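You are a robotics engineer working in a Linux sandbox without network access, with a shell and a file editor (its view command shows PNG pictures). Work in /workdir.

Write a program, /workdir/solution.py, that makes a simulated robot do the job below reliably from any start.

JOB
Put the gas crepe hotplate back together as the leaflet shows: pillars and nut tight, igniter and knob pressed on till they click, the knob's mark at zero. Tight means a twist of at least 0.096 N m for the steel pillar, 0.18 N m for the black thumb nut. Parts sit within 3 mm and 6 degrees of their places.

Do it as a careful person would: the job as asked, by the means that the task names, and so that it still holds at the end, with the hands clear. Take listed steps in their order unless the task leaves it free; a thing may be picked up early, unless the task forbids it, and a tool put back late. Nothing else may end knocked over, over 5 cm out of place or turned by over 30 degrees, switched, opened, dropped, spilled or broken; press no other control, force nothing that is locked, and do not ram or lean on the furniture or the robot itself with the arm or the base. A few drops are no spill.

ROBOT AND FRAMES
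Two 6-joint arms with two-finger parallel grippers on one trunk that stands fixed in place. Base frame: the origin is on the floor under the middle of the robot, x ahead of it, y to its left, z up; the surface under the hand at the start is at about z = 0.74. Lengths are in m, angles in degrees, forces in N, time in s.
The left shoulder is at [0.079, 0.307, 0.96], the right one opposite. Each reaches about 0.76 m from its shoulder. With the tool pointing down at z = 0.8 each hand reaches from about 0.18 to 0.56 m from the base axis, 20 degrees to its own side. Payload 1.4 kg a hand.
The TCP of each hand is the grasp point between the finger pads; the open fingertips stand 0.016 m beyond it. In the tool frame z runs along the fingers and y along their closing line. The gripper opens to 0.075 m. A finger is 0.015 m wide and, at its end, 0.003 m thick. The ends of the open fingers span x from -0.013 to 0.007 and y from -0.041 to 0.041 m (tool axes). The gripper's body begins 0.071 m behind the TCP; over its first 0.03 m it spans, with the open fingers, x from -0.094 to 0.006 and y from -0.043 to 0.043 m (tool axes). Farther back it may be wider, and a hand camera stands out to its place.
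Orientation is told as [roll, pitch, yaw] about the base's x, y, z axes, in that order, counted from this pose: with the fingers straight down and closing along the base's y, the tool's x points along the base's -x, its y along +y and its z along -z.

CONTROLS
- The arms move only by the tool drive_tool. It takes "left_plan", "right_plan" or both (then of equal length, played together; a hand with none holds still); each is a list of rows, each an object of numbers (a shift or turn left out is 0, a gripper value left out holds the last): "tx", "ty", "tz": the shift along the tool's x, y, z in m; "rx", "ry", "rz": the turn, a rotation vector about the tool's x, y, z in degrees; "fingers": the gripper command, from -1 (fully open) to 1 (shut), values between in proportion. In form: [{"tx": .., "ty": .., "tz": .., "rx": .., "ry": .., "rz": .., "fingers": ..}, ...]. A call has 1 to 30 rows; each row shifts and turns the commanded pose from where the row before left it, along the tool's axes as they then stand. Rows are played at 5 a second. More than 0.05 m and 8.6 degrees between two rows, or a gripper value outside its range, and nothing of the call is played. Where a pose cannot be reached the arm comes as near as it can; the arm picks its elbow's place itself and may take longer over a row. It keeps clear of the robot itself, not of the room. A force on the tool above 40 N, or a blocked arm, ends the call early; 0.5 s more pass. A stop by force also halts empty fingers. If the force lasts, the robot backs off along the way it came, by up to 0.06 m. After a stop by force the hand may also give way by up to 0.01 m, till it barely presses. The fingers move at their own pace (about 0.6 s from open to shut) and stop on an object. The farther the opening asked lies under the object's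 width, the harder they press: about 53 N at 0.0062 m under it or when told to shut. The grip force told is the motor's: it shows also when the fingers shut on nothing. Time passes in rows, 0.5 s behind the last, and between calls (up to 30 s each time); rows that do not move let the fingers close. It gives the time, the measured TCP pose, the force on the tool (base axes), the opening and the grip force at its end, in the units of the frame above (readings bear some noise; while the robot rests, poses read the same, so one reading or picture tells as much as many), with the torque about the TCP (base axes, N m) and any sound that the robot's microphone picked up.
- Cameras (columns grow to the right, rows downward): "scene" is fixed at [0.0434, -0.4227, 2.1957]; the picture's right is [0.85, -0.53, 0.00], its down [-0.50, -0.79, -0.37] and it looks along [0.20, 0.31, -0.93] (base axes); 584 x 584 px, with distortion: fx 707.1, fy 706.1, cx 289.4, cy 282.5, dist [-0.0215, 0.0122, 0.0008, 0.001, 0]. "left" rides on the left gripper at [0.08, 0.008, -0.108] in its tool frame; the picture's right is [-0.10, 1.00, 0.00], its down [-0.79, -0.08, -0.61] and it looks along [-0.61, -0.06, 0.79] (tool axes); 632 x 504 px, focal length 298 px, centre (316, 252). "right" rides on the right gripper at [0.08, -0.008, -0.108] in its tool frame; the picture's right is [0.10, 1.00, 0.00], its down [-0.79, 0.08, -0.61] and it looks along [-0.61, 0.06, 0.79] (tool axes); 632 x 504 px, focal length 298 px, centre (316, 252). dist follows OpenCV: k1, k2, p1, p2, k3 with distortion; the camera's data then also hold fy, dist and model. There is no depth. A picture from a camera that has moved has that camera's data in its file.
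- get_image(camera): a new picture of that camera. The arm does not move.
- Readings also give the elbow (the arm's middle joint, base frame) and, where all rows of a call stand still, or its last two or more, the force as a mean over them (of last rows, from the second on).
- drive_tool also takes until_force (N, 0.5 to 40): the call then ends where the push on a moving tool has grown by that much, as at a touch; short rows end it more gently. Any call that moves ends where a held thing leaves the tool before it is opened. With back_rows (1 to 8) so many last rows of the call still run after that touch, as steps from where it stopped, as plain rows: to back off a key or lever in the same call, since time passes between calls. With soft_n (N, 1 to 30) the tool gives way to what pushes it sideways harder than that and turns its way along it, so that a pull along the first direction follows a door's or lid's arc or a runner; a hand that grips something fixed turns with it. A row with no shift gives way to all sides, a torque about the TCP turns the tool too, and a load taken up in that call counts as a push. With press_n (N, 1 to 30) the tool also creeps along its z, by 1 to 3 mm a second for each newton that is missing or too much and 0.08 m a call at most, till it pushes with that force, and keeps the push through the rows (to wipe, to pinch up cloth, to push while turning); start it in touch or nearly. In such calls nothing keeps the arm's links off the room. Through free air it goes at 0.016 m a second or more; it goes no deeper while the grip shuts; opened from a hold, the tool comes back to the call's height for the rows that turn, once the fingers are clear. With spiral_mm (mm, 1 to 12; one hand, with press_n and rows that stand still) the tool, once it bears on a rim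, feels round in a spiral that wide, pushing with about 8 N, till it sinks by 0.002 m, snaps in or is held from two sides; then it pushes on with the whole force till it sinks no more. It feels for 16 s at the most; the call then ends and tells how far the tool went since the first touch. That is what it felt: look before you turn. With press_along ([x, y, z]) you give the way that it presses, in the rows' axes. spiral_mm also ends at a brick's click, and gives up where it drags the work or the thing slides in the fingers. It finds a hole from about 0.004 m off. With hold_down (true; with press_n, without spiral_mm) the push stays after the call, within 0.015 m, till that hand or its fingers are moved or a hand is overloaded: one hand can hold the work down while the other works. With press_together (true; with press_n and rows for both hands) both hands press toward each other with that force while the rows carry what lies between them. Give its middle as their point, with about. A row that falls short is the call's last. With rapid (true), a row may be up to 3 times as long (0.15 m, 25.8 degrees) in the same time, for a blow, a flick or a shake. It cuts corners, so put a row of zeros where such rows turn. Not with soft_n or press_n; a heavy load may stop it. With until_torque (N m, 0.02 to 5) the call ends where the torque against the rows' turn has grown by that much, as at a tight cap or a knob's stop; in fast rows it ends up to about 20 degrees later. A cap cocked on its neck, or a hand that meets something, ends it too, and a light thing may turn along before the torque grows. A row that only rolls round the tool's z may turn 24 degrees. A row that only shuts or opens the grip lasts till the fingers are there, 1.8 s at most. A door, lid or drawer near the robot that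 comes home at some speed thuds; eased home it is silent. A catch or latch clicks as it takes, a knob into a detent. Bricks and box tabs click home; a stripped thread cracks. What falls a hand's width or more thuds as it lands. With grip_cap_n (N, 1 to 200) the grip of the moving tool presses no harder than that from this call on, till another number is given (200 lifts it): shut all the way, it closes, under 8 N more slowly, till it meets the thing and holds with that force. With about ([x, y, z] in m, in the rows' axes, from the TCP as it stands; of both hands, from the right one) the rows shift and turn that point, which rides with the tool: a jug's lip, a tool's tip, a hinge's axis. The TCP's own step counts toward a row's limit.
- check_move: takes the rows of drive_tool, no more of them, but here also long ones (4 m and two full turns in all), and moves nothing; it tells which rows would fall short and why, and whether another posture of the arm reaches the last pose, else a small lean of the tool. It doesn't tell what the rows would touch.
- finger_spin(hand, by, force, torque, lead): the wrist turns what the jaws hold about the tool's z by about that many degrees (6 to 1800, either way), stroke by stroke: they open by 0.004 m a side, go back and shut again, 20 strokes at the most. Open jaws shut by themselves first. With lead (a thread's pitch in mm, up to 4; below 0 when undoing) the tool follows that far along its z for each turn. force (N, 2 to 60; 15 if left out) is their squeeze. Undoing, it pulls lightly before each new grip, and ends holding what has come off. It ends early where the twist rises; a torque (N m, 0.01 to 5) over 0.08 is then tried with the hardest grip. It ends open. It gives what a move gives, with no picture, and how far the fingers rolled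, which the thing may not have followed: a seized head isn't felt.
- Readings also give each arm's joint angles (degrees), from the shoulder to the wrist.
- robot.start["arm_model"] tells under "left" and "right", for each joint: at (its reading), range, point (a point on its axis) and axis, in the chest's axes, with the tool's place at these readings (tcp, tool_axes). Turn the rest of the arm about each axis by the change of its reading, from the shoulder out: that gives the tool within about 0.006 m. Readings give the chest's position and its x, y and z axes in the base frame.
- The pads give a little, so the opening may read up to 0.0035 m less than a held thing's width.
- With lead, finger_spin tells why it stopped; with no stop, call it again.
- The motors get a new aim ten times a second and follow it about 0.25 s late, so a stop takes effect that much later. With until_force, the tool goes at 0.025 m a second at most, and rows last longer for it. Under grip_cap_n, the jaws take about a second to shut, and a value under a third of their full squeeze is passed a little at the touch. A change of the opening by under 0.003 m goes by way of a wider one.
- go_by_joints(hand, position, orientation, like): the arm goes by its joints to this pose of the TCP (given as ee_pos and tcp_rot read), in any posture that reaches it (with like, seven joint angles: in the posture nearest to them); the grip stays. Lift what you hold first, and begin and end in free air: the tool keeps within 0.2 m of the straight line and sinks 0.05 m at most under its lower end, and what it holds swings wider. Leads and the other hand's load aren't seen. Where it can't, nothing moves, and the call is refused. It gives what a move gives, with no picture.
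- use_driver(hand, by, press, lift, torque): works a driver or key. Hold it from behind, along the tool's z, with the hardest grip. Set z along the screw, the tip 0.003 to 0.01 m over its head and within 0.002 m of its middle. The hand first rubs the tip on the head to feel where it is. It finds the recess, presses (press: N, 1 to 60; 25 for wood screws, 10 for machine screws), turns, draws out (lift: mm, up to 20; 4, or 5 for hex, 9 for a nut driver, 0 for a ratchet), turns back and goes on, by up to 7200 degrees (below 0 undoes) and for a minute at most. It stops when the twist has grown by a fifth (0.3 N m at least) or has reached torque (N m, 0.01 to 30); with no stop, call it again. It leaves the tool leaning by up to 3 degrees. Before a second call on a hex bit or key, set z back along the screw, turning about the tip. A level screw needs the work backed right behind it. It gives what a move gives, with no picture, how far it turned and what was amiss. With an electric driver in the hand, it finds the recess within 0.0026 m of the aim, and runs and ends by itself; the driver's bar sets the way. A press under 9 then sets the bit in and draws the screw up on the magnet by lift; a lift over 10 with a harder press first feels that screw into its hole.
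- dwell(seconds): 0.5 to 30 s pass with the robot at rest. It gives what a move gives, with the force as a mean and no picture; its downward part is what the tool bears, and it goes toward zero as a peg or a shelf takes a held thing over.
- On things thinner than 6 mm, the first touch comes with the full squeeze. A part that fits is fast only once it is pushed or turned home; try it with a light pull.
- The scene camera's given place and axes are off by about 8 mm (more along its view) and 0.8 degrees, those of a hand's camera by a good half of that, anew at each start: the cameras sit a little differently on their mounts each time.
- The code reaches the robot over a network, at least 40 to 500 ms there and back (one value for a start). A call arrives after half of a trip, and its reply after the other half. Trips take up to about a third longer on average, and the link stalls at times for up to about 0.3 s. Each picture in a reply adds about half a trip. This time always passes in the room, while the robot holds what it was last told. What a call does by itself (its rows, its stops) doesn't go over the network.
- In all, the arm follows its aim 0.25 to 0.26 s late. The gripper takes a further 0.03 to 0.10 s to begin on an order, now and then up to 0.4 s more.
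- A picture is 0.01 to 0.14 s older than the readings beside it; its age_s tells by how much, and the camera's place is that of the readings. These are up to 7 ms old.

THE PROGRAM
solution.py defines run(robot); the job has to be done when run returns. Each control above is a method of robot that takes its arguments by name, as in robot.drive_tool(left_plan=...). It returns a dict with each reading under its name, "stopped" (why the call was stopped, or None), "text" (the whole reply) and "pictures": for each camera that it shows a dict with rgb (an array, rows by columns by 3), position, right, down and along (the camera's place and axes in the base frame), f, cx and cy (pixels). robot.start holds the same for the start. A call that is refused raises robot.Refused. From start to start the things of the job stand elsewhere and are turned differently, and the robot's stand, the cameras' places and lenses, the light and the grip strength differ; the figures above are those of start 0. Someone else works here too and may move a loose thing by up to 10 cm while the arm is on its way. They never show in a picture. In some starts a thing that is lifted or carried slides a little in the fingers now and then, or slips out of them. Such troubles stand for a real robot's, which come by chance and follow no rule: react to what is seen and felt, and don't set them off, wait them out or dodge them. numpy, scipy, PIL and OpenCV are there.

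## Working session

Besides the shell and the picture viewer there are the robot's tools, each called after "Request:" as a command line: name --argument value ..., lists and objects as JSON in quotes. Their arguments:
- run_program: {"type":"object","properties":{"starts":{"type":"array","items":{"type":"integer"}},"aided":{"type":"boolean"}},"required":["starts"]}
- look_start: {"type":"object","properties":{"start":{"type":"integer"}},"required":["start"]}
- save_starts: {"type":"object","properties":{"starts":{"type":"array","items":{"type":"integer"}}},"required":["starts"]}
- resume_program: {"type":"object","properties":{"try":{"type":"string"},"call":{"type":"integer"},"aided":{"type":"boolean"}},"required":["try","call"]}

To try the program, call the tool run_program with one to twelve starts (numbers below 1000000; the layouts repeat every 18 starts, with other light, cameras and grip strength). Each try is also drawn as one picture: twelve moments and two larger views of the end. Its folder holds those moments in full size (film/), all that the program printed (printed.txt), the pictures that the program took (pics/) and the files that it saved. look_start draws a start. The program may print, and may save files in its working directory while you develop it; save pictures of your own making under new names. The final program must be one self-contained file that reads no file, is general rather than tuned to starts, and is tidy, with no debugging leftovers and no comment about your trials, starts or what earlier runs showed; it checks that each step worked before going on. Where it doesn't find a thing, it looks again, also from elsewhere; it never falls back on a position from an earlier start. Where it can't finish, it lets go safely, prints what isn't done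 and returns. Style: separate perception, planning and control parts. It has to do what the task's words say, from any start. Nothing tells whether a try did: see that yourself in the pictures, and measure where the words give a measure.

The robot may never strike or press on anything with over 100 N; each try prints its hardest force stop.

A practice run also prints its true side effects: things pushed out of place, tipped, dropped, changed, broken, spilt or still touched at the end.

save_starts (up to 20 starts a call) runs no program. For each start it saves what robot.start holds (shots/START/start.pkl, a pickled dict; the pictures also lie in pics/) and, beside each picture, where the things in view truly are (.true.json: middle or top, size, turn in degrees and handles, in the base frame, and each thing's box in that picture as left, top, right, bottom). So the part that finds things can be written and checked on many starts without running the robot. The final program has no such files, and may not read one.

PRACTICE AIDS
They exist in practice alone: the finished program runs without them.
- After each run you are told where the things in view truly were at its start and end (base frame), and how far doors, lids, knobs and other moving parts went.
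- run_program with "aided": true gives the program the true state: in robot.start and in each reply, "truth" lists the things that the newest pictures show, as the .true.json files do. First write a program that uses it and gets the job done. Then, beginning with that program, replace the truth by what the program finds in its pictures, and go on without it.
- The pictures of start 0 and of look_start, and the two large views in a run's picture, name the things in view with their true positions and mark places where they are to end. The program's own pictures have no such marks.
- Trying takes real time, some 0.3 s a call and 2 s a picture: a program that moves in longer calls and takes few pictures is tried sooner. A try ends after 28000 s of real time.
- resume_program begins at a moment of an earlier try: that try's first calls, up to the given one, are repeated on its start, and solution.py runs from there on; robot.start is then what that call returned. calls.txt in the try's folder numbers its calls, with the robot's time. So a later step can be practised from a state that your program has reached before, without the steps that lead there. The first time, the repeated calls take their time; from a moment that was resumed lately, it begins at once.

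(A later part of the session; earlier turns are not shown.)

```bash
cd /workdir; cat src/q_hand.py src/r_job.py
```

```text
# ======================================================================================
# Control: picking up, fitting, pressing and tightening
# ======================================================================================

HOVER = 0.05
WEIGHTS = {PLATE: 7.0, BURNER: 4.0}
SLACK = {PLATE: 2.5, BURNER: 1.5, SHIELD: 0.7}

# For each threaded kind: the least turn (degrees) that it needs, and the twist (N m) that it is given.
THREADS = {PILLAR: (1000, 0.108), NUT: (2000, 0.2)}
THREAD_GRIP, TOUCH, DABS = 42, 2.0, 12

# How a part may shift in the fingers: as they close, when it slides, and when it lies still.
CLOSING, SLIDING, RESTING = np.array([(1.0, 0.7, 0.5, 1, 2, 1), (2.5, 0.7, 6, 1.5, 5, 1.5), (0.25, 0.25, 0.3, 0.5, 1.0, 0.5)])
CAMERA_PLAY = (0.55, 0.55, 0.55, 0.16, 0.16, 0.16)


class Astray(Setback):
    """A thing is not where it was thought to be."""

    def __init__(self, thing):
        super().__init__(f"a {thing.kind.name} is not where it was")
        self.thing = thing


class Grasp:
    """A part in a hand."""

    def __init__(self, arm, leg, track):
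        self.arm, self.thing, self.hold, self.yaw, self.track = arm, leg.thing, leg.hold, leg.yaw, track
        seen, meant = arm.pose.inv() @ track.pose, self.hold.at(Pose(), self.yaw)
        self.in_tool = seen.shifted([0.0, -(seen @ meant).p[1], 0.0])
        self.origin, self.sighted = self.thing.pose, False

    @property
    def pose(self):
        return self.arm.pose @ self.in_tool

    @property
    def firm(self):
        return -0.0042 < self.arm.opening - self.hold.width < 0.003

    def tool_for(self, pose):
        return pose @ self.in_tool.inv()

    def height_over(self, goal):
        return self.pose.p[2] - goal.p[2]

    def bear(self, force):
        """From the next move on, the arm carries the part's weight less this force."""
        self.arm.load = (UP * (WEIGHTS.get(self.thing.kind, 0.0) - force), self.in_tool.p)

    def creep(self, goal, heights, **options):
        """Moves the part through these heights over the goal. Returns the height at which it ends."""
        self.arm.creep(*[self.tool_for(goal.raised(height)) for height in heights], **options)
        return self.height_over(goal)

    def press(self, goal, height, force):
        """Bears down on the part where it is. Returns the height at which it ends."""
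        self.bear(force)
        try:
            return self.creep(goal, [height] * 4)
        finally:
            self.bear(0.0)

    def refit(self, view, others, spread=RESTING):
        """Measures how the part lies in the fingers; a spread's axes are across, along the closing line, and up.

        Tells whether the part was well seen."""
        tool, kind = view.camera @ view.mount.inv(), self.thing.kind
        across = unit(np.cross(tool.R[:, 1], UP))
        pivot = Pose(tool.apply([-0.003, 0.0, 0.01]), np.c_[across, tool.R[:, 1], np.cross(across, tool.R[:, 1])])
        before, play = self.track.at(tool @ self.in_tool), [1, 1, 1, 2, 1, 3] if kind in SLACK else 1
        still = before.loosened(spread * play * (2 if kind is SHIELD and spread is CLOSING else 1), pivot).fitted(view, others)
        moved = before.loosened(SLIDING * play, pivot).fitted(view, others, (7, 5, 3, 2), 500) if still.share < 0.7 else still
        slid = moved.share > max(still.share + 0.18, 0.45) and moved.agree > still.agree + 4 and moved.pixels_from(still, view) > 1.5
        after = moved if slid else still
        dbg("in hand", "%.2f|%.2f/%d" % (still.share, moved.share, moved.count), (pivot.inv() @ after.pose).minus(pivot.inv() @ before.pose), "SLID" * int(slid), view=view, things=[after])  #DBG
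        if after.share > 0.35:
            self.track, self.in_tool = after, tool.inv() @ after.pose
        self.thing.pose = tool @ self.in_tool
        return after.share > 0.35


class Hands:
    """The skills by which parts are moved and fastened."""

    def __init__(self, bench):
        self.bench, self.grasp, self.focus = bench, None, None

    def watch(self, arm, thing, track=None):
        """Fits a thing in a new picture, going on from its track unless it has been moved. Returns the new track."""
        bench, view = self.bench, arm.picture()
        if thing.seat is not None and bench.sight(arm, view):
            dbg("sight True", (arm.drift @ thing.pose).minus(thing.pose))  #DBG
            return Track(thing.kind, thing.pose).loosened(CAMERA_PLAY)
        others, sag = bench.surroundings(thing, view), np.interp(reach_to(thing.pose.p), (0.5, 0.7), (1.5, 3.5))
        sway, spin = (1.5, 10) if thing.pose.tilt > 2 else (0.6, 4)
        spread = (6, 6, sag, sway, sway, spin) if thing.seat is None else (2, 2, 1, 0.5, 0.5, 2)
        after = track and track.loosened(CAMERA_PLAY, arm.pose).fitted(view, others)
        if not after or after.share < 0.55:
            anew = Track(thing.kind, thing.pose).loosened(spread).fitted(view, others, (9, 5, 3, 2), 500)
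            after = anew if not after or (anew.share > after.share + 0.2 and anew.agree > after.agree + 4) else after
        dbg("watch", "%.2f/%d" % (after.share, after.count), after.pose.minus(thing.pose), tru(self.bench, after), view=view, things=[after])  #DBG
        if after.share < 0.33:
            raise Astray(thing)
        thing.pose = levelled(after.pose)
        return after.at(thing.pose)

    def reach_round(self, hand, thing, hold, yaw):
        """Brings the open fingers round a thing, once two pictures agree on where it is. Returns the arm and the thing's track."""
        bench, arm, way = self.bench, self.bench.take_arm(hand), hold.way_out(thing.pose, yaw)
        self.focus, planned = (hand, hold.at(thing.pose, yaw)), thing.middle

        def above(height):
            tool = hold.at(thing.pose, yaw)
            return within_reach(arm.linkage, tool.shifted(way * height), tool if height < 0.035 else None)

        opening = max(hold.opening, 0.03 * hold.drags)
        arm.settle(*bench.path(arm, above(HOVER + 0.025), opening), opening=opening, tries=1)
        track = self.watch(arm, thing)
        for _ in range(3):
            if length((thing.middle - planned)[:2]) > 0.012:
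                raise Setback(f"a {thing.kind.name} has been moved")
            before = thing.middle
            arm.settle(above(HOVER - 0.01), tries=2, within=2.0)
            track = self.watch(arm, thing, track)
            if length(thing.middle - before) < 0.004:
                break
        else:
            raise Astray(thing)
        if hold.drags:
            arm.grip(10)
        arm.settle(*[above(height) for height in np.linspace(HOVER - 0.018, 0.0, 5)], tries=3, shake=0.8, within=1.2)
        dbg("down", arm.pose.minus(above(0.0)), "q", arm.q)  #DBG
        if length(arm.pose.p - above(0.0).p) > 0.005:
            raise Setback(f"the fingers do not get round a {thing.kind.name}")
        return arm, track

    def centre(self, arm, leg, track):
        """A last look from between the open fingers, and a last small move if it calls for one."""
        thing, view = leg.thing, arm.picture()
        after = track.loosened(CAMERA_PLAY, arm.pose).fitted(view, self.bench.surroundings(thing, view))
        dbg("centre", "%.2f/%d" % (after.share, after.count), after.pose.minus(thing.pose), view=view, things=[after])  #DBG
        if after.share < 0.45:
            return track
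        thing.pose = levelled(after.pose)
        if length(after.middle - track.middle) > 0.002:
            arm.settle(leg.hold.at(thing.pose, leg.yaw), tries=1, shake=0.6)
        return after.at(thing.pose)

    def take_hold(self, leg):
        arm, track = self.reach_round(leg.hand, leg.thing, leg.hold, leg.yaw)
        grasp = self.grasp = Grasp(arm, leg, self.centre(arm, leg, track) if leg.thing.seat is None else track)
        arm.grip(leg.hold.force)
        dbg("grip", "%.1f" % (arm.opening * 1000), arm.reply[arm.hand + "_gripper_force"])  #DBG
        if not grasp.firm:
            raise Astray(leg.thing)
        return grasp, arm

    def pick(self, leg):
        thing, (grasp, arm) = leg.thing, self.take_hold(leg)
        view = arm.picture()
        grasp.refit(view, self.bench.surroundings(thing, view), CLOSING)
        thing.seat, start = None, arm.pose
        if thing.kind in WEIGHTS:
            for share in (0.5, 1.0):
                grasp.bear(WEIGHTS[thing.kind] * (1 - share))
                arm.move(start.raised(0.007 * share), shift=0.003, turn=0.7, rest=1)
        arm.move(*column(arm.linkage, start, start.p[2] + 0.03, 0.008), shift=0.01)
        dbg("lifted", arm.pose.minus(start.raised(0.03)), arm.reply[arm.hand + "_wrist_force"])  #DBG

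    def let_go(self, arm, opening, way=UP):
        """Opens the fingers and draws them off the part."""
        arm.relax()
        arm.open(opening)
        self.grasp, start = None, arm.pose
        arm.creep(*[within_reach(arm.linkage, start.shifted(way * height), start if height < 0.04 else None)
                    for height in np.linspace(0.006, HOVER + 0.005, 9)], rest=1)

    def release(self):
        grasp = self.grasp
        grasp.thing.pose = grasp.pose
        self.let_go(grasp.arm, grasp.hold.opening, grasp.hold.way_out(grasp.pose, grasp.yaw))

    def drag(self, leg):
        """Draws a far part nearer under the flat of the fingers."""
        thing, shift = leg.thing, leg.goal.p - leg.thing.pose.p
        arm, _ = self.reach_round(leg.hand, thing, leg.hold, leg.yaw)
        start = leg.hold.at(thing.pose, leg.yaw).raised(-0.002)
        arm.load = (-UP * (3.0 + 1.5 * WEIGHTS.get(thing.kind, 0.0)), [-0.003, 0.0, 0.016])
        arm.creep(*[start] * 4)
        dbg("drag from", arm.pose.minus(start), arm.reply[arm.hand + "_wrist_force"])  #DBG
        dbg("pic", view=arm.picture(), things=[thing])  #DBG
        arm.creep(*[start.shifted(shift * share) for share in np.linspace(0, 1, 24)], shake=0.4)
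        dbg("drag to", arm.pose.minus(start), shift * 1000, arm.reply[arm.hand + "_wrist_force"])  #DBG
        thing.pose = thing.pose.shifted((arm.pose.p - start.p) * [1, 1, 0])
        dbg("pic", view=arm.picture(), things=[thing])  #DBG
        arm.load, end = None, start.shifted(shift)
        arm.creep(*[end.raised(height) for height in np.linspace(0.0, HOVER, 9)])

    def slide_body(self, leg):
        """Pulls the body by its post, ever harder, till it has come the way."""
        shift = leg.goal.p - leg.thing.pose.p
        grasp, arm = self.take_hold(leg)
        start, come = arm.pose, 0.0
        for force in np.arange(3.0, 24.0, 1.5):
            arm.load = (unit(shift) * force, [-0.003, 0.0, 0.008])
            arm.creep(*[start.shifted(shift * share) for share in np.linspace(come, min(come + 0.4, 1.0), 6)], shake=0.4)
            come = (arm.pose.p - start.p) @ shift / (shift @ shift)
            dbg("slide", force, "%.2f" % come, arm.pose.minus(start), arm.reply[arm.hand + "_wrist_force"])  #DBG
            if come > 0.93:
                break
        arm.relax()
        shift = (arm.pose.p - start.p) * [1, 1, 0]
        self.bench.calibration.put_body(self.bench.calibration.body.shifted(shift), 3, 3)
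        self.let_go(arm, leg.hold.opening + 0.01)

    def turn_burner(self, leg):
        """Turns the burner on its post by one of its nozzles."""
        grasp, arm = self.take_hold(leg)
        start, end = arm.pose, leg.goal @ leg.thing.pose.inv() @ arm.pose
        arm.settle(*[start.blend(end, share) for share in np.linspace(0.2, 1, 5)], shake=0.6, within=1.5)
        dbg("turned burner", arm.pose.minus(end), end.minus(start))  #DBG
        self.let_go(arm, leg.hold.opening)

    def aim_at(self, goal, seated):
        """Looks where the seat truly is and how the part lies in the fingers. Returns the goal, and whether the part was well seen."""
        grasp, bench = self.grasp, self.bench
        if not grasp.firm:
            raise Astray(grasp.thing)
        view, grasp.thing.pose = grasp.arm.picture(), grasp.pose
        matched = seated and bench.sight(grasp.arm, view, grasp.thing, SLACK.get(grasp.thing.kind, 0.0))
        grasp.sighted, grasp.thing.pose = grasp.sighted or matched, grasp.pose
        seen = grasp.refit(view, bench.surroundings(grasp.thing, view))
        if seated: dbg("sight", matched, "drift", (grasp.arm.drift @ goal).minus(goal), "part", grasp.pose.minus(goal), tru(bench, Thing(grasp.thing.kind, grasp.pose)))  #DBG
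        if seated and grasp.thing.kind is CAP:
            if not bench.seated(BURNER): return goal, seen  #DBG
            grasp.thing.blot_out(view)
            nozzle = min(self.see_burner(view, 2.0).apply(NOZZLES), key=lambda point: length(point - goal.p))
            goal = Pose([*nozzle[:2], goal.p[2]], goal.R)
        return goal, seen

    def see_burner(self, view, turn):
        """The seated burner's pose in a view; it may have turned by about so many degrees."""
        burner = self.bench.seated(BURNER)
        seen = Track(BURNER, burner.pose).loosened((0.8, 0.8, 0.4, 0.3, 0.3, turn)).fitted(
            view, self.bench.neighbours(burner), (5, 3, 2), 200 * (turn > 2))
        dbg("burner", "%.2f/%d" % (seen.share, seen.count), seen.pose.minus(burner.pose), "yaw %.1f" % wrap(seen.pose.yaw - self.bench.calibration.body.yaw), tru(self.bench, seen), view=view, things=[seen])  #DBG
        if seen.share < 0.3:
            return burner.pose
        burner.pose = Pose(burner.pose.p, rot_z(seen.pose.yaw))
        return seen.pose

    def lower(self, goal):
        """Lowers the part in stages over the goal, as far as it follows. Returns its height over the goal."""
        grasp, level = self.grasp, self.grasp.height_over(goal)
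        while level > -0.004:
            aimed = level - 0.009
            level = grasp.creep(goal, np.linspace(level, aimed, 6)[1:])
            dbg("lower %.1f" % (aimed * 1000), grasp.pose.minus(goal), grasp.arm.sounds)  #DBG
            if level > aimed + 0.004:
                halted, level = level, grasp.press(goal, level, TOUCH)
                dbg("bear", grasp.pose.minus(goal), grasp.arm.sounds)  #DBG
                if level > halted - 0.0015:
                    break
        return level

    def feel_on(self, goal):
        """Lowers the part onto its peg; where it lands on top, it is dabbed about till it sinks. Tells whether it did."""
        grasp, (peg, enough) = self.grasp, FITS[self.grasp.thing.kind]
        hunt = Hunt(grasp.track.at(grasp.pose).foot_covariance + np.eye(2) * (1.0 if grasp.sighted else 2.0) ** 2)
        level, aim, lag = self.lower(goal), np.zeros(3), np.zeros(3)
        for _ in range(DABS):
            landed = (grasp.pose.p - goal.p) * [1, 1, 0]
            if not enough <= level < peg + 0.007 or length(landed - aim) > 0.009:
                break
            lag += 0.5 * (landed - aim - lag)
            aim = hunt.next_after(landed) - lag
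            trial = goal.shifted(aim)
            grasp.creep(trial, level + np.array([4, 6, 5, 5, 4, 3, 2, 1, 0, -1]) / 1000, shake=0.7)
< truncated lines 282-304 >
....0
        self.focus = arm.hand, grasp.tool_for(goal)
        arm.settle(*self.bench.path(arm, grasp.tool_for(goal.raised(peg + 0.026)), grasp=grasp), tries=1, shift=0.03)
        (goal, seen_high), arm.sounds = self.aim_at(goal, seated), ""
        for _ in range(2):
            arm.settle(within_reach(arm.linkage, grasp.tool_for(goal.raised(peg + 0.008))), tries=2, within=1.5)
            goal, seen_low = self.aim_at(goal, seated)
            if seated and not (seen_high or seen_low):
                raise Setback(f"a {kind.name} is not seen in the fingers")
            if seated and not grasp.sighted and not self.bench.body_checked and kind not in (PLATE, KNOB):
                raise Setback("the hotplate's body is not seen where it was")
            arm.settle(grasp.tool_for(goal.raised(peg + 0.004)), within=0.9, shake=0.9)
            dbg("over", grasp.pose.minus(goal), "q", arm.q)  #DBG
            if not seated:
                self.lower(goal)
            elif length((grasp.pose.p - goal.p)[:2]) > 0.006:
                break
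            if not seated or self.feel_on(goal):
                return goal
            self.lift_off(goal, peg + 0.01)
        raise Setback(f"a {kind.name} does not go on")

    def click(self, goal):
        """Presses the held part home, ever harder, till it is heard to click."""
        grasp, arm = self.grasp, self.grasp.arm

        def clicked():
            return "snap" in arm.sounds or "click" in arm.sounds

        for force in (4, 6, 9, 12, 15, 19):
            if not clicked():
                grasp.press(goal, -0.002, force)
                dbg("press", force, grasp.pose.minus(goal), arm.sounds)  #DBG
        if not clicked():
            self.lift_off(goal, FITS[grasp.thing.kind][0] + 0.01)
            raise Setback(f"a {grasp.thing.kind.name} does not click home")

    def screw(self, thing, pause=math.inf):
        """Screws a part down stroke by stroke, till it resists the full twist at once or has made the turn at which to pause.

        Stops that come too early are the joints' own friction; then it takes more twist to stop a stroke."""
        space, (needed, twist) = self.bench.space.without(thing), THREADS[thing.kind]
        thing.pose = self.bench.calibration.body @ thing.seat.raised(0.0012)
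        plans = {hand: plan_stroke(linkage, thing.kind, thing.pose, space) for hand, linkage in self.bench.linkages.items()}
        hand = max(HANDS, key=lambda hand: plans[hand][0] if plans[hand] else -math.inf)
        if not plans[hand]:
            raise Setback(f"a {thing.kind.name} cannot be turned")
        _, hold, first, last = plans[hand]
        dbg("strokes", hand, first, last, angle_between(hold.tool.R[:, 2], -UP))  #DBG
        arm, _ = self.reach_round(hand, thing, hold, first)
        stroke = [hold.at(thing.pose, yaw) for yaw in np.linspace(first, last, 2 + int((first - last) / 8.2))]
        arm.grip(THREAD_GRIP)
        resisted, doubts, limit = 0, 0, thing.screwed + 1.6 * needed
        while thing.screwed < limit and resisted < 8:
            if abs(arm.opening - hold.width) > 0.004:
                raise Astray(thing)
            stopped = arm.turn(*stroke[1:], torque=twist * 2 ** min(doubts // 2, 3))
            reached = int(np.argmin([length(vec_of(pose.R.T @ arm.pose.R)) for pose in stroke]))
            turned = reached * (first - last) / (len(stroke) - 1)
            thing.screwed += turned
            doubts += stopped and thing.screwed < needed
            resisted = resisted * (turned < 20) + 1 if stopped else 0
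            dbg("stroke", "%.0f" % thing.screwed, stopped, doubts, "%.2f" % arm.twist(thing.pose.p), arm.pose.minus(stroke[reached]), "%.1f" % (arm.opening * 1000), arm.reply[hand + "_gripper_force"], arm.sounds, tru(self.bench, thing)[-4:])  #DBG
            tight = thing.screwed > needed and resisted >= (4 if doubts > 1 else 2)
            if tight or thing.screwed > min(pause, 1.3 * needed if doubts > 1 else math.inf):
                break
            firmer = 6 * max(0.0, 1 + (thing.screwed - needed) / 200)
            arm.regrip(*stroke[reached::-1], opening=hold.opening, force=THREAD_GRIP + firmer)
        self.let_go(arm, hold.opening)
        if thing.screwed >= limit:
            raise Setback(f"a {thing.kind.name} does not get tight")

    def check(self, thing):
        """Where a part that was put on its seat is, seen from the hand that left it or else from elsewhere."""
        bench, arm, poses, best = self.bench, self.bench.arm, [], (thing, 0.0)
        spread = (2, 2, 2, 1.5, 1.5, 4) if thing.kind is PLATE else (0.7, 0.7, 2.0, 0.5, 0.5, 8)
        for attempt in range(3):
            if attempt or thing.kind is PLATE:
                target = bench.calibration.body.apply([-0.09, 0.0, 0.07]) if thing.kind is PLATE else thing.middle
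                view = bench.look_at(arm.hand, target, 0.22, poses, floor=0.15)
            else:
                view = arm.picture()
            if view:
                matched = bench.sight(arm, view)
                seen = Track(thing.kind, thing.pose).loosened(spread).fitted(view, bench.surroundings(thing, view), (7, 5, 3, 2), 400)
                dbg("check", matched, "%.2f/%d" % (seen.share, seen.count), seen.pose.minus(thing.pose), tru(bench, seen), view=view, things=[seen])  #DBG
                best = max(best, (seen, seen.share * (1.0 if matched else 0.7)), key=lambda fit: fit[1])
            if best[1] > 0.45:
                break
        if best[1] < 0.3:
            dbg("!! not seen")  #DBG
            thing.seat, thing.fast, thing.screwed = None, False, 0.0
            raise Astray(thing)
        return best[0].pose
# ======================================================================================
# The job, step by step as the leaflet lists it
# ======================================================================================

ATTEMPTS, NUT_PAUSE = 6, 1800

# For parts that have play on their seats: how far off (mm, degrees of tilt, degrees of turn) they may be left.
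LEEWAY = {BURNER: (9.0, 9.0, 3.5), PLATE: (2.6, 1.3, 3.5), KNOB: (9.0, 9.0, 4.5)}


class Job:
    def __init__(self, robot):
        self.bench = Bench(robot)
        self.hands, self.part, self.body_slid = Hands(self.bench), None, False

    def choose_leg(self, kind, seat):
        """The next leg of the loose part that is easiest to bring to this seat."""
        bench, body = self.bench, self.bench.calibration.body
        for _ in range(2):
            loose = [thing for thing in bench.things if thing.kind is kind and thing.seat is None]
            for thing in sorted(loose, key=lambda thing: (thing.setbacks, thing.pose.tilt > 45, length(thing.middle - body.p))):
                leg = Route(bench.linkages, thing, body @ seat, bench.space, bench.border).first_leg()
                if leg:
                    return leg
            bench.things = [thing for thing in bench.things if thing not in loose]
            bench.search(kind, loose[0].middle if loose else None)
        raise Setback(f"no {kind.name} is within reach")

    def carry(self, kind, seat):
        """Takes a loose part to this seat, or to a stop on its way there."""
        hands, leg = self.hands, self.choose_leg(kind, seat)
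        thing = self.part = leg.thing
        dbg("==", kind.name, leg.hand, leg.final, "drag" * leg.hold.drags, "cost %.1f" % leg.cost, "lean %.0f/%.0f" % tuple(angle_between(leg.hold.at(p, leg.yaw).R[:, 2], -UP) for p in (thing.pose, leg.goal)), thing.pose.p * 1000, "" if leg.final else leg.goal.p * 1000)  #DBG
        if leg.hold.drags:
            hands.drag(leg)
            return
        hands.pick(leg)
        goal = hands.place(leg.goal, leg.final)
        if leg.final and kind in (IGNITER, KNOB):
            hands.click(goal)
        hands.release()
        thing.pose, thing.seat = (goal, seat) if leg.final else (goal, None)
        self.bench.calibration.bare &= not (leg.final and kind is SHIELD)

    def approve(self, thing):
        """Takes a part as fast if it is seen to sit well; else it is to be set anew."""
        seen = self.hands.check(thing)
        shift, tilt, turn = LEEWAY.get(thing.kind, (5.0, math.inf, math.inf))
        off = seen.minus(thing.pose)
        thing.fast = length(off[:3]) < shift and length(off[3:5]) < tilt and abs(off[5]) < turn
        if not thing.fast:
            thing.pose, thing.seat = seen, None
            raise Setback(f"the {thing.kind.name} sits askew")
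        if thing.kind in LEEWAY:
            thing.pose = seen if thing.kind is PLATE else Pose(thing.pose.p, rot_z(seen.yaw))

    def fasten(self, thing):
        """Screws a part tight; if it is then seen to stand proud of its seat, it is screwed on."""
        if thing.kind is NUT:
            if thing.screwed < NUT_PAUSE:
                self.hands.screw(thing, NUT_PAUSE)
            self.straighten_burner()
        for _ in range(2):
            self.hands.screw(thing)
            thing.pose = self.bench.calibration.body @ thing.seat
            proud = self.hands.check(thing).minus(thing.pose)[2]
            if proud < 2.3:
                break
            thing.screwed = max(0.0, THREADS[thing.kind][0] - 360 * proud)
        else:
            print(f"A {thing.kind.name} will not turn further, but seems to stand {proud:.0f} mm proud.")
        thing.fast = True

    def clear_hand(self):
        """Gets the hand clear after a setback; what it holds is put down on the table."""
        bench, hands = self.bench, self.hands
        arm, grasp = bench.arm, hands.grasp
        if grasp and grasp.firm and grasp.thing.seat is None:
            grasp.bear(0.0)
            space = bench.space.without(grasp.thing)
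            goal = plan_put_down(arm.linkage, grasp.thing.kind, grasp.in_tool, grasp.hold.opening, space, bench.border) or grasp.origin
            hands.place(goal, False)
            hands.release()
            grasp.thing.pose = goal
        elif grasp:
            hands.release()
        else:
            hands.let_go(arm, arm.opening + 0.012 * arm.squeezing)

    def recover(self, trouble):
        """Clears the hand, and looks for the part that has gone astray or else at the body."""
        bench, hands, grasp = self.bench, self.hands, self.hands.grasp
        if bench.busy is None or not bench.things:
            return
        lost = grasp.thing if grasp and not grasp.firm else getattr(trouble, "thing", None)
        if hands.focus and (grasp or not lost):
            bench.shunned.append(hands.focus)
        if self.part:
            self.part.setbacks += 1
        hands.focus = None
        self.clear_hand()
        if lost not in bench.things or lost.seat is not None:
            bench.locate_body(bench.busy)
        if lost in bench.things and lost.seat is not None:
            hands.check(lost)
        elif lost in bench.things:
            bench.things.remove(lost)
            bench.search(lost.kind, lost.middle).setbacks = lost.setbacks - 1

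    def straighten_burner(self):
        """The burner creeps round as the nut is turned; before that is tight, it is turned back."""
        bench, burner = self.bench, self.bench.seated(BURNER)
        if burner is None: return  #DBG
        for _ in range(3):
            view = bench.arm.picture()
            bench.sight(bench.arm, view)
            turn = (bench.calibration.body.yaw + burner.seat.yaw - self.hands.see_burner(view, 9.0).yaw + 30) % 60 - 30
            leg = abs(turn) > 2.5 and plan_burner_turn(bench.linkages, burner, turn, bench.space)
            if not leg:
                return
            dbg("== turn burner", leg.hand, turn, leg.cost)  #DBG
            self.hands.turn_burner(leg)
            burner.pose = burner.pose @ Pose(R=rot_z(turn))

    def mount(self, kind, seat):
        """Brings a part of this kind to its seat and fastens it."""
        bench = self.bench
        for _ in range(5):
            if not any(thing.seat is seat for thing in bench.things):
                self.carry(kind, seat)
        thing = next((thing for thing in bench.things if thing.seat is seat), None)
        if thing is None:
            raise Setback(f"a {kind.name} does not get to its seat")
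        if kind in THREADS:
            self.fasten(thing)
        else:
            self.approve(thing)

    def draw_body_near(self):
        """Slides the body a little nearer if a stud is too far off to screw a pillar on."""
        leg = plan_body_shift(self.bench.linkages, self.bench.calibration.body, self.bench.space)
        if leg and not self.body_slid:
            dbg("== body", leg.hand, leg.cost, (leg.goal.p - leg.thing.pose.p) * 1000)  #DBG
            self.hands.slide_body(leg)
            self.body_slid = True
            self.bench.locate_body(leg.hand, 3, 3)

    def insist(self, step, *details):
        """Does a step; after a setback it clears up and tries anew."""
        trouble, self.bench.body_checked = None, False
        for _ in range(ATTEMPTS):
            try:
                if trouble:
                    self.recover(trouble)
                return step(*details)
            except Setback as setback:
                dbg("!!", setback)  #DBG
                if _ >= 3: break  #DBG
                trouble = setback
            except Exception:  #DBG
                import traceback; dbg("!! BUG", traceback.format_exc()); break  #DBG
        dbg("!! GIVE UP"); DBG.failed.append(details and details[0].name)  #DBG
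        if len(DBG.failed) >= 2 or self.bench.robot.t > DBG.limit: raise Setback("dev stop")  #DBG
        try: self.clear_hand()  #DBG
        except Exception as e: dbg("!! recover", repr(e))  #DBG
        return  #DBG
        raise trouble

    def work(self):
        self.insist(self.bench.survey)
        dev_plan(self)  #DBG
        self.insist(self.draw_body_near)
        for kind, seats in SEATS.items():
            if kind in DBG.skip: continue  #DBG
            for seat in seats:
                if self.bench.robot.t > DBG.limit: raise Setback("dev time")  #DBG
                self.insist(self.mount, kind, seat)
        self.bench.park(self.bench.busy)

    def give_up(self, trouble):
        """Lets go safely and tells what is left to do."""
        for step in (self.clear_hand, lambda: self.bench.park(self.bench.busy)):
            try:
                if self.bench.busy:
                    step()
            except Setback as setback:
                print(f"While clearing up: {setback}.")
        done = [thing.kind for thing in self.bench.things if thing.seat is not None and thing.fast]
        left = [f"{len(seats) - done.count(kind)} x {kind.name}" for kind, seats in SEATS.items() if done.count(kind) < len(seats)]
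        print(f"Not finished, because {trouble}. Still to be fitted: {', '.join(left) or 'nothing'}.")


def run(robot):
    job = Job(robot)
    try:
        job.work()
        print("The hotplate is put together.")
    except Setback as trouble:
        job.give_up(trouble)
```

```bash
cd /workdir; sed -n 280,306p src/q_hand.py; cat dev/f.sh; cat dev/pv.py; cat dev/exE.py; cat dev/mode.py; ls runs/022_start178 runs/022_start177 | head -40
```

```text
            trial = goal.shifted(aim)
            grasp.creep(trial, level + np.array([4, 6, 5, 5, 4, 3, 2, 1, 0, -1]) / 1000, shake=0.7)
            dbg("dab", aim[:2] * 1000, (aim + lag)[:2] * 1000, grasp.pose.minus(goal)[:3])  #DBG
            if grasp.press(trial, level, TOUCH) < level - 0.0015:
                level = self.lower(trial)
            dbg("  pressed", grasp.pose.minus(goal), grasp.arm.sounds)  #DBG
        return level < enough

    def lift_off(self, goal, height):
        """Raises the part from where it rests to this height over the goal; one that is stuck fast is let go."""
        grasp = self.grasp
        for pull in (0.0, 2.0, 5.0):
            grasp.bear(-pull)
            level = grasp.height_over(goal)
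            level = grasp.creep(goal, [*np.arange(level, height, 0.004), max(level, height)], rest=1)
            grasp.bear(0.0)
            if level > height - 0.006:
                return
        self.release()
        raise Setback(f"a {grasp.thing.kind.name} is stuck")

    def place(self, goal, seated):
        """Carries the held part over its goal and lowers it till it sits. Returns where the goal proved to be."""
        grasp, kind = self.grasp, self.grasp.thing.kind
        arm, peg = grasp.arm, FITS[kind][0] if seated else 0.0
        self.focus = arm.hand, grasp.tool_for(goal)
        arm.settle(*self.bench.path(arm, grasp.tool_for(goal.raised(peg + 0.026)), grasp=grasp), tries=1, shift=0.03)
#!/bin/bash
# f.sh start a b [exclude] [width]
d=$(ls -d /workdir/runs/*_start$1 | tail -1)
awk -v a=$2 -v b=$3 '$1>=a && $1<=b' $d/trace.txt | grep -vE "^[0-9]* [0-9]*s (turn stop|examine|zzz$4)" | sed -E 's/ +/ /g; s/\[ /[/g; s/ \]/]/g' | cut -c1-${5:-140}
import sys,glob,cv2,numpy as np
# pv.py cols scale run:k[:x0,y0,x1,y1] ...
cols,sc=int(sys.argv[1]),float(sys.argv[2]); ims=[]
for a in sys.argv[3:]:
    p=a.split(':'); d=sorted(glob.glob('/workdir/runs/*_start'+p[0]) if '_' not in p[0] else glob.glob('/workdir/runs/'+p[0]))[-1]
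    for k in p[1].split(','):
        im=cv2.imread(d+'/dbg/%03d.jpg'%int(k))
        if len(p)>2: x0,y0,x1,y1=map(int,p[2].split(',')); im=im[2*y0:2*y1,2*x0:2*x1]
        im=cv2.resize(im,None,fx=sc/2,fy=sc/2,interpolation=cv2.INTER_AREA); cv2.putText(im,p[0]+':'+k,(3,14),0,.5,(0,255,255),1); ims.append(im)
h=max(i.shape[0] for i in ims);w=max(i.shape[1] for i in ims)
ims=[np.pad(i,((0,h-i.shape[0]),(0,w-i.shape[1]),(0,0))) for i in ims]
while len(ims)%cols: ims.append(ims[0]*0)
cv2.imwrite('/workdir/view/a.png',np.vstack([np.hstack(ims[i:i+cols]) for i in range(0,len(ims),cols)]))
np.set_printoptions(precision=1,suppress=True,linewidth=200)
DBG=SimpleNamespace(robot=None,f=None,k=0,truth=[],skip=[],loose=[],failed=[],limit=3100)
def dbg(*a,view=None,things=()):
    tag=''
    if view is not None:
        DBG.k+=1; tag='#%d'%DBG.k
        im=cv2.resize(view.rgb.astype(np.uint8),None,fx=2,fy=2,interpolation=cv2.INTER_CUBIC)
        for t in things:
            uv=view.project(t.pose.apply(t.kind.outline(t.pose.inv().apply(view.camera.p)).points))
            for u,ok in zip(uv,view.shows(uv)):
                if np.abs(u).max()<3000: cv2.circle(im,tuple(int(x) for x in np.rint(((u+.5)*2-.5)*8)),8,(0,255,0) if ok else (255,0,255),-1,cv2.LINE_AA,3)
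        os.makedirs('dbg',exist_ok=True); cv2.imwrite('dbg/%03d.jpg'%DBG.k,im[...,::-1],[1,88])
        DBG.robot.note(k=DBG.k,tag=a[0],camera=(view.camera.p,view.camera.R),mount=(view.mount.p,view.mount.R),things=[(t.kind.name,t.pose.p,t.pose.R) for t in things])
    print(DBG.robot.n,'%.0fs'%DBG.robot.t,*[np.round(np.array(x,float),2).tolist() if isinstance(x,list) else x for x in a],tag,file=DBG.f,flush=True)
def tru(bench,thing):
    """estimate minus truth (mm), both relative to the body"""
    T=DBG.robot.truth; B=[t for t in T if t['name']=='hotplate body'] or [t for t in DBG.robot.start.get('truth',[]) if t['name']=='hotplate body']
    L=[t for t in T if t['name']==thing.kind.name]
    if not B or not L: return ''
    R=rot_z(B[0]['yaw']+90); b=bench.calibration.body
    shift=b.p-(np.r_[B[0]['centre'][:2],.74]+R@[.0205,0,0])
    t=min(L,key=lambda t:length(np.array(t['centre'])+shift-thing.middle))
    return 'tru %s T%d Y%d z%.0f'%((thing.middle-shift-t['centre'])*1000,t['tilt'],t['yaw'],t['foot_top_z'][0]*1000-740)
def dev_plan(job):
    b=job.bench; B=b.calibration.body
    dbg('survey',len(b.things),'table %.1f'%(b.table*1000),B.p*1000,'%.1f'%B.yaw,' '.join('%s %.2f'%(t.kind.name.split()[-1][:3],t.merit) for t in b.things))
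    pickle.dump((B.p,B.R,[(t.kind.name,t.pose.p,t.pose.R,t.merit) for t in b.things],b.border,b.calibration.x),open('found.pkl','wb'))
    MODE(B)
def run(robot):
    import traceback
    robot=DBG.robot=Rec(robot); DBG.f=open('trace.txt','w'); job=Job(robot)
    try: job.work(); print("done",robot.t,DBG.failed)
    except Exception as e: dbg(traceback.format_exc()); print('FAIL',robot.t,repr(e))
def MODE(B): pass
runs/022_start177:
calls.txt
film
film.png
found.pkl
log.pkl
pics
printed.txt
solution.py
trace.txt

runs/022_start178:
calls.txt
dbg
film
film.png
found.pkl
log.pkl
pics
printed.txt
solution.py
trace.txt
```

```bash
cd /workdir; grep -n '==\|!!' runs/022_start178/printed.txt | cut -c1-170
```

```text
(no output)
```

```bash
cd /workdir; for s in 169 171 176 178; do echo "--- $s"; grep -n '!!\|search\|== \(hotplate\|crepe\|plate\|cooking\)' runs/022_start$s/trace.txt | cut -c1-150; done; grep -n '==' runs/022_start178/trace.txt | tail -8 | cut -c1-150
```

```text
--- 169
178:318 1153s !! the right arm stopped: stopped in row 4 (right hand): the held thing left the tool; the commanded pose is now the measured one 
179:327 1174s search copper sleeve 3 [ 450.5 -362.2  740.7] 0.0 tru [-2.  -1.8  0. ] T0 Y-35 z0 
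--- 171
--- 176
--- 178
151:286 917s !! the fingers do not get round a copper sleeve 
425:688 2236s !! the baking plate sits askew 
429:715 2321s !! the hotplate's body is not where it was 
433:742 2404s !! the hotplate's body is not where it was 
437:769 2485s !! the hotplate's body is not where it was 
438:769 2485s !! GIVE UP 
294:515 1709s == brass flame cap left True  cost 2.3 lean 30/30 [552.2 -65.9 740.6]  
314:540 1781s == brass flame cap left True  cost 0.0 lean 0/0 [363.6 -22.2 740.6]  
334:564 1850s == brass flame cap right False  cost 3.0 lean 10/10 [ 568.6 -123.4  740.6] [380.  -20.  740.5] 
347:585 1924s == brass flame cap left True  cost 0.3 lean 10/10 [380.  -20.  740.5]  
366:608 1992s == brass flame cap left True  cost 0.1 lean 0/0 [ 386.4 -114.2  740.6]  
386:634 2072s == brass flame cap left True  cost 2.1 lean 30/30 [ 422.8 -192.5  740.6]  
406:657 2139s == baking plate left True  cost 3.2 lean 36/36 [583.1 498.1 740.6]  
439:772 2494s == gas knob left True  cost 2.0 lean 30/30 [337.1 281.7 740.6]  
```

```bash
cd /workdir; dev/f.sh 178 657 800 '' 170
```

```text
657 2139s check True 0.76/52 [0.2 0.2 1. 0. -0.1 0.] tru [-0.1 0.3 0.4] T0 Y48 z76 #135
657 2139s == baking plate left True cost 3.2 lean 36/36 [583.1 498.1 740.6] 
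659 2146s watch 0.76/86 [-1.6 -1.9 1.3 0.2 -0.3 -0.4] tru [1.6 -1.2 1.3] T0 Y82 z0 #136
661 2151s watch 0.78/88 [-0.2 0.6 -0.3 0. -0.1 -0.] tru [1.4 -0.6 1.] T0 Y82 z0 #137
664 2163s down [1.9 0.2 1.7 0.1 -0.3 0.] q [-7.1 46.7 96. -0.2 90.2 -18.7] 
665 2163s centre 0.70/80 [0.1 -0. -0.4 -0.1 -0.1 -0.1] #138
666 2167s grip 5.6 54.2 
667 2167s in hand 0.68|0.72/53 [-0.6 -0.2 0.3 -0. 1.5 -0.] #139
670 2179s lifted [1.3 2.3 -5. 0.8 -0. -0.] [-0.3, -0.7, -7.7] 
672 2186s in hand 0.65|0.76/56 [1.7 -0.3 -2.6 -1.2 0.1 -0.8] #140
672 2186s sight False drift [0. 0. 0. 0. 0. 0.] part [2.3 2.4 30.1 -0.8 0.6 -0.8] tru [6. 0.4 5.1] T1 Y93 z123 
675 2197s in hand 0.53|0.72/55 [-1.2 -0.4 -2. 0.1 -0.6 1.] SLID #141
675 2197s sight False drift [0. 0. 0. 0. 0. 0.] part [-2.1 0.3 8.8 0.4 -0.6 0.7] tru [7.1 0.8 2.8] T1 Y95 z105 
678 2210s over [0.4 -0. 12.8 0. 0.1 -0.2] q [31.6 57.7 45. 50. 117.6 22.9] 
679 2213s lower 3.8 [2. -0.7 6.5 0.1 -0.5 -0.1] 
680 2216s lower -2.5 [2.3 -0.5 6.1 0.3 -1.6 0.1] 
681 2218s bear [0.1 -1.4 4.6 0. -0.6 0.2] 
682 2220s lower -4.4 [1.3 -0.3 5.8 0.5 -1.1 -0.1] 
683 2223s bear [0.3 -1.8 5.2 -0. -0.4 0.] 
688 2236s check True 0.73/97 [-5.5 -4.2 2.5 0.8 -1.1 4.4] tru [2.6 -0.8 0.5] T3 Y95 z98 #142
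688 2236s !! the baking plate sits askew 
697 2262s body 0 3 [558.4 177. 740.5] 1.903866565458884 
705 2289s body 0 3 [556.9 172.7 740.5] -1.1934894239820364 
713 2315s body 0 3 [556.7 177.7 740.5] 1.1934894239820364 
715 2321s !! the hotplate's body is not where it was 
724 2347s body 0 3 [557.2 178. 740.5] 1.1934894239820348 
732 2372s body 0 3 [557.3 177.6 740.5] 1.1934894239820364 
740 2397s body 0 3 [557.3 178.2 740.5] 1.1934894239820364 
742 2404s !! the hotplate's body is not where it was 
751 2429s body 0 3 [557.7 177.7 740.5] 1.1934894239820344 
759 2455s body 0 3 [557. 172.2 740.5] -1.1934894239820364 
767 2479s body 0 3 [557.4 177.7 740.5] 1.1934894239820362 
769 2485s !! the hotplate's body is not where it was 
769 2485s !! GIVE UP 
772 2494s == gas knob left True cost 2.0 lean 30/30 [337.1 281.7 740.6] 
774 2500s watch 0.72/57 [0.1 -0.8 -0.7 0. 0. -0.3] #143
776 2505s watch 0.84/55 [0.1 -0.2 -0.3 0.1 0.1 0.1] #144
777 2511s down [-0.6 0. -0.4 -0.1 0.1 0.1] q [-6.4 21.6 135.9 20.7 60.2 -86.] 
778 2511s centre 0.77/57 [-0.4 -0.1 0.3 0.2 0. 0.1] #145
779 2515s grip 33.2 32.1 
780 2515s in hand 0.82|0.82/41 [0.3 -0.4 0.2 -0.1 0.9 0.1] #146
781 2518s lifted [-1.4 0.3 -2.4 0. 0.5 0.] [0.5, 1.0, -3.0] 
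783 2526s in hand 0.81|0.81/41 [-0.1 0. 0. -0.2 0.2 -0.] #147
783 2526s sight True drift [-1.7 3. -0.1 -0. -0. -3.] part [-3. 3.7 37.9 -0.2 0.4 -2.9] 
785 2531s in hand 0.76|0.76/41 [0. -0. -0. -0.2 -0.1 0.3] #148
785 2531s sight True drift [-1.5 2.5 -0.2 0. -0. -2.9] part [0.8 -0.7 18.8 -0.1 -0.1 0.2] 
786 2536s over [-0.4 0.2 16.2 -0. -0.1 -0.2] q [22.4 15.2 129.9 4.1 97.3 11.5] 
787 2538s lower 7.2 [0.7 -0.2 7.2 -0.2 0.2 0.] 
788 2541s lower -1.8 [0.9 -0.9 0.8 -0.2 0.1 -0.1] 
789 2544s lower -8.2 [0.6 -1.2 -0.4 -0.1 -0.1 -0.1] snap 
790 2546s bear [0.1 -1.6 -0.6 -0. -0.1 -0.3] snap 
794 2553s check True 0.68/43 [0.1 -0. -0.3 0. -0. 3.] #149
```

```bash
cd /workdir; python3 dev/pv.py 2 1.0 178:139,140,141,142; cat src/e_parts.py
```

```text
# ======================================================================================
# Perception: the parts' shapes and their places on the body
# ======================================================================================

def corner_distance(*gaps):
    """Signed distance to a solid, from the signed gaps along its perpendicular directions."""
    return np.sqrt(sum(np.maximum(gap, 0) ** 2 for gap in gaps)) + np.minimum(np.maximum.reduce(gaps), 0)


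class Drum:
    """An upright cylinder, or a tube if it has a bore."""

    def __init__(self, radius, low, high, centre=(0.0, 0.0), bore=None):
        self.radius, self.low, self.high, self.centre, self.bore = radius, low, high, np.array(centre[:2]), bore
        self.extent = length(self.centre) + radius
        self.corners = np.array([bearing(a) * radius + [*self.centre, z] for a in range(0, 360, 15) for z in (low, high)])

    def distance(self, points):
        r = np.hypot(points[..., 0] - self.centre[0], points[..., 1] - self.centre[1])
        across = r - self.radius if self.bore is None else np.maximum(r - self.radius, self.bore - r)
        return corner_distance(across, np.maximum(self.low - points[..., 2], points[..., 2] - self.high))


class Block:
    """A box between two corners, turned about the frame's origin."""

    def __init__(self, first, second, R=np.eye(3)):
        self.middle, self.half, self.R = np.add(first, second) / 2, np.abs(np.subtract(first, second)) / 2, R
        self.corners = np.array(list(itertools.product(*zip(first, second)))) @ R.T
        self.high, self.extent = self.corners[:, 2].max(), np.linalg.norm(self.corners[:, :2], axis=1).max()

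    def distance(self, points):
        return corner_distance(*np.moveaxis(np.abs(points @ self.R - self.middle) - self.half, -1, 0))


def lathe_outline(profile, eye, style, spacing, face=None):
    """Silhouette of a convex turned shape; with a face style, also the near edge of its end face."""
    toward, away = heading(eye), length(eye[:2])
    corners = [(0.0, profile[0][1]), *profile, (0.0, profile[-1][1])]
    halves, parts = [], []

    def arc(radius, z, first, last, edge):
        count = round(math.radians(abs(last - first)) * radius / spacing)
        return circle(radius, z, edge, count, toward + first, toward + last)

    for (r0, z0), (r1, z1) in zip(corners, corners[1:]):
        cosine = (r0 * (z1 - z0) - (r0 - r1) * (eye[2] - z0)) / max((z1 - z0) * away, 1e-12)
        halves.append(math.degrees(math.acos(min(1.0, max(-1.0, cosine)))))
        if abs(cosine) < 1:
            count = round(min(math.hypot(r1 - r0, z1 - z0) / spacing, 12))
            parts += [segment(n * r0 + UP * z0, n * r1 + UP * z1, n * (z1 - z0) + UP * (r0 - r1), style, count)
                      for n in (bearing(toward - halves[-1]), bearing(toward + halves[-1]))]
    for (radius, z), below, above in zip(profile, halves, halves[1:]):
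        parts += [arc(radius, z, below, above, style), arc(radius, z, -above, -below, style)]
    if face is not None and halves[-1] == 180:
        parts.append(arc(*profile[-1], -min(halves[-2], 80), min(halves[-2], 80), face))
    return joined(parts)


def hidden_by(solids, points, eye, margin=0.0):
    """Which points lie behind these solids, or within a margin beside them, seen from the eye."""
    ways = np.r_[0.0015, 0.003, np.arange(0.005, 0.13, 0.004)][:, None]
    along, gaps = points + unit(eye - points) * ways[..., None], np.minimum(0.15 * ways, margin) - 0.0004
    return np.any([(solid.distance(along) < gaps).any(0) for solid in solids], 0)


def millimetres(*pairs):
    return [(r / 1000, z / 1000) for r, z in pairs]


class Kind:
    """A kind of thing. Its frame stands in the middle of its foot, z along its axis.

    Repeat is the turn after which it looks the same, or 0 if it is round."""

    def __init__(self, name, solids, repeat=0, **facts):
        self.name, self.solids, self.repeat = name, solids, repeat
        self.radius, self.height = max(s.extent for s in solids), max(s.high for s in solids)
        self.__dict__.update(facts)


class Turned(Kind):
    """A small round part, given by its profile."""

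    def __init__(self, name, profile, paint, style, face=None, extra=(), **facts):
        self.profile, self.style, self.face = millimetres(*profile), style, face
        self.body_height = self.profile[-1][1]
        super().__init__(name, [Drum(max(r for r, _ in self.profile), 0.0, self.body_height), *extra],
                         paint=paint, level=self.body_height - 0.003, **facts)

    def outline(self, eye):
        return lathe_outline(self.profile, eye, self.style, self.radius / 5, self.face)


def shield_outline(eye):
    toward = heading(eye)
    parts = [circle(0.080, 0.0175, BLUE_EDGE, 40, toward + 75, toward + 285), circle(0.0068, 0.003, BLUE_HOLE, 12),
             circle(0.0795, 0.0175, ANY_EDGE, 20, toward - 60, toward + 60), circle(0.077, 0.0036, ANY_EDGE, 16, toward + 130, toward + 230)]
    if length(eye[:2]) > 0.08 + 0.25 * eye[2]:
        parts.append(circle(0.076, 0.0005, BLUE_EDGE, 16, toward - 45, toward + 45))
    return joined(parts)


NOZZLE_CIRCLE, HUB_RADIUS, HUB_TOP, BOSS_TOP, SPIGOT_TOP = 0.059, 0.018, 0.018, 0.012, 0.021
NOZZLES = [bearing(a) * NOZZLE_CIRCLE for a in range(0, 360, 60)]


def burner_outline(eye):
    parts = [circle(HUB_RADIUS, HUB_TOP, ANY_EDGE, 24), polygon([n[:2] * 0.115 for n in NOZZLES], HUB_TOP, DARK_EDGE, 2)]
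    for nozzle in NOZZLES:
        spoke = Pose(nozzle, rot_z(heading(nozzle)))
        seen_from = spoke.inv().apply(eye)
        parts.append(lathe_outline([(0.012, 0.0), (0.012, BOSS_TOP)], seen_from, HUE_EDGE, 0.005, ANY_EDGE).moved(spoke))
        parts.append(circle(0.0053, SPIGOT_TOP, ANY_EDGE, 6).moved(spoke))
        for y in (-0.0058, 0.0058):
            z = 0.001 if seen_from[1] / y > 1 else 0.0095
            parts.append(segment((-0.038, y, z), (-0.014, y, z), (0, y, 0), HUE_EDGE, 4).moved(spoke))
    outline = joined(parts)
    return outline.where(~hidden_by(BURNER.solids, outline.points, eye))


PLATE_RADIUS, PLATE_TOP, HANDLE_LEG = 0.1202, 0.009, 0.0217
HANDLES = [Pose(R=rot_z(turn)) @ Pose([0.0, 0.1218, 0.0408], rot_x(-10.5)) for turn in (0, 180)]


def handles_outline(eye):
    rods = [((-0.015, 0, 0), (0.015, 0, 0))] + [((x, 0, -0.006), (x, 0, -0.03)) for x in (-HANDLE_LEG, HANDLE_LEG)]
    return joined([rod(eye, *handle.apply(ends), 0.0027, ANY_EDGE, 6) for handle in HANDLES for ends in rods])


def plate_outline(eye):
    return lathe_outline([(PLATE_RADIUS, 0.0), (PLATE_RADIUS, PLATE_TOP)], eye, DARK_EDGE, 0.007) + handles_outline(eye)


BOARD_TOP = 0.012


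def board_outline(eye):
    return polygon([(-0.028, -0.1), (0.028, -0.1), (0.028, 0.1), (-0.028, 0.1)], BOARD_TOP, ANY_EDGE, 14)


def leaflet_outline(eye):
    sides = [segment((0.003, y, 0.005), (0.04, y, 0.073), (0, y, 0), GREY_EDGE, 10) for y in (-0.209, 0.209)]
    return joined([segment((-0.002, -0.2, 0.0), (-0.002, 0.2, 0.0), (-1, 0, 0), GREY_EDGE, 40), *sides])


def mark_outline(eye):
    return polygon([(0.0021, -0.002), (0.0159, -0.002), (0.0159, 0.002), (0.0021, 0.002)], 0.0223, BRIGHT_EDGE, 7).where(
        np.r_[0:7, 14:21, 24])


def knob_outline(eye):
    return Turned.outline(KNOB, eye) + mark_outline(eye)


def ends_outline(kind, eye):
    """What tells the two ends of a long part apart: the taper of its top and the hole in its foot."""
    outline = lathe_outline(kind.profile, eye, ANY_EDGE, 0.001)
    outline = outline.where(np.abs(outline.points[:, 2] - kind.body_height / 2) > kind.body_height / 2 - 0.0045)
    if -eye[2] > 0.3 * length(eye):
        outline += circle(0.006 if kind is CAP else 0.0033, 0.0, ANY_EDGE, 20)
    return outline + flanks(eye, 0.0009, 0.053, 0.059, ANY_EDGE, 8) if kind is IGNITER else outline


def igniter_outline(eye):
    return Turned.outline(IGNITER, eye) + flanks(eye, 0.0009, 0.054, 0.059, ANY_EDGE, 2)


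PILLAR = Turned("steel pillar", [(8.2, 0), (8.8, 1), (8.85, 64), (7, 68)], "white", ANY_EDGE, GREY_EDGE)
IGNITER = Turned("white igniter", [(8, 0), (8, 48), (4.5, 52)], "white", ANY_EDGE, extra=[Drum(0.001, 0.052, 0.059)],
                 outline=igniter_outline)
SLEEVE = Turned("copper sleeve", [(12, 0), (12.4, 1), (12.4, 19), (11.5, 20)], "copper", RED_EDGE)
NUT = Turned("black thumb nut", [(10.3, 0), (13.4, 5.8), (13.5, 16)], "glossy black", DARK_EDGE)
CAP = Turned("brass flame cap", [(12.6, 0.7), (12.75, 13.4), (11.1, 15.8)], "brass", BRASS_EDGE, BRIGHT_EDGE)
KNOB = Turned("gas knob", [(17.8, 0), (16.7, 20.7), (15.5, 22)], "glossy black", DARK_EDGE, repeat=360, outline=knob_outline)
POST = Turned("centre post", [(6, 0), (6, 40)], "brass", BRASS_EDGE)
NOZZLE = Turned("nozzle", [(12, 0), (12, 12)], "grey", HUE_EDGE)
SHIELD = Kind("blue drip shield", [Drum(0.08, 0.0, 0.018, bore=0.078), Drum(0.078, 0.0, 0.002)],
              paint="blue", level=0.001, outline=shield_outline)
BURNER = Kind("star burner", [Drum(HUB_RADIUS, 0.0, HUB_TOP)]
              + [Block((-0.05, -0.0058, 0.001), (0.05, 0.0058, 0.0098), rot_z(yaw)) for yaw in (0, 60, 120)]
              + [Drum(0.012, 0.0, BOSS_TOP, n) for n in NOZZLES] + [Drum(0.0057, 0.0, SPIGOT_TOP, n) for n in NOZZLES],
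              repeat=60, paint="grey", level=0.008, outline=burner_outline)
PLATE = Kind("baking plate", [Drum(PLATE_RADIUS, 0.0, PLATE_TOP)]
             + [Block((-0.025, 0.112, 0.0), (0.025, 0.126, 0.044), rot_z(yaw)) for yaw in (0, 180)],
             repeat=180, paint="black", level=0.006, outline=plate_outline)
BOARD = Kind("peg board", [Block((-0.028, -0.1, 0.0), (0.028, 0.1, BOARD_TOP)), Block((-0.004, -0.08, 0.0), (0.004, 0.08, 0.021))],
             repeat=180, paint="beech", level=0.011, outline=board_outline)
LEAFLET = Kind("leaflet", [Block((0.0, -0.21, 0.0), (0.012, 0.21, 0.3), rot_y(29))],
               repeat=360, paint="grey", level=0.003, outline=leaflet_outline)
BODY = Kind("hotplate body", [Drum(PAN_RADIUS, 0.0, PAN_RIM, bore=PAN_WALL), Drum(PAN_RADIUS, 0.0, PAN_FLOOR),
                              Drum(0.006, PAN_FLOOR, HEX_TOP), Drum(0.003, HEX_TOP, POST_TOP),
                              Block((-BOX_FRONT, -BOX_HALF_WIDTH, 0.0), (-0.11, BOX_HALF_WIDTH, BOX_TOP)),
                              Drum(0.0035, BOX_TOP, SPINDLE_TOP, SPINDLE)]
            + [Drum(0.004, PAN_FLOOR, PIN_TOP, bearing(a) * STUD_CIRCLE) for a in (*STUD_HEADINGS, PIN_HEADING)],
            repeat=360, paint="steel")


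class Thing:
    """A thing of some kind at a pose in the base frame."""

    def __init__(self, kind, pose):
        self.kind, self.pose = kind, pose
        self.seat, self.fast, self.screwed, self.setbacks = None, False, 0.0, 0

    @property
    def middle(self):
        return self.pose.apply(UP * self.kind.height / 2)

    def distance(self, points):
        local = self.pose.inv().apply(points)
        return np.min([solid.distance(local) for solid in self.kind.solids], 0)

    def blot_out(self, view):
        """Marks the thing's place in a view as hidden."""
        for solid in self.kind.solids:
            corners = (view.camera.inv() @ self.pose).apply(solid.corners)
            if corners[:, 2].min() > 0.01:
                view.cover(corners, 3)

    def reversed(self):
        """The same thing end for end."""
        return Thing(self.kind, self.pose @ Pose(UP * self.kind.body_height, rot_x(180)))


# Where the parts sit, in the body's frame.
SEATS = {PILLAR: [Pose(bearing(a) * STUD_CIRCLE + UP * PAN_FLOOR) for a in STUD_HEADINGS],
         IGNITER: [Pose(bearing(PIN_HEADING) * STUD_CIRCLE + UP * PAN_FLOOR)],
         SHIELD: [Pose(UP * PAN_FLOOR)], SLEEVE: [Pose(UP * 0.0435)], BURNER: [Pose(UP * 0.0635, rot_z(30))], NUT: [Pose(UP * 0.082)],
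         CAP: [Pose(bearing(a) * NOZZLE_CIRCLE + UP * 0.0755) for a in (30, -30, 90, -90, 150, -150)],
         PLATE: [Pose(UP * 0.101)], KNOB: [Pose([*SPINDLE, BOX_TOP], rot_z(180))]}
```

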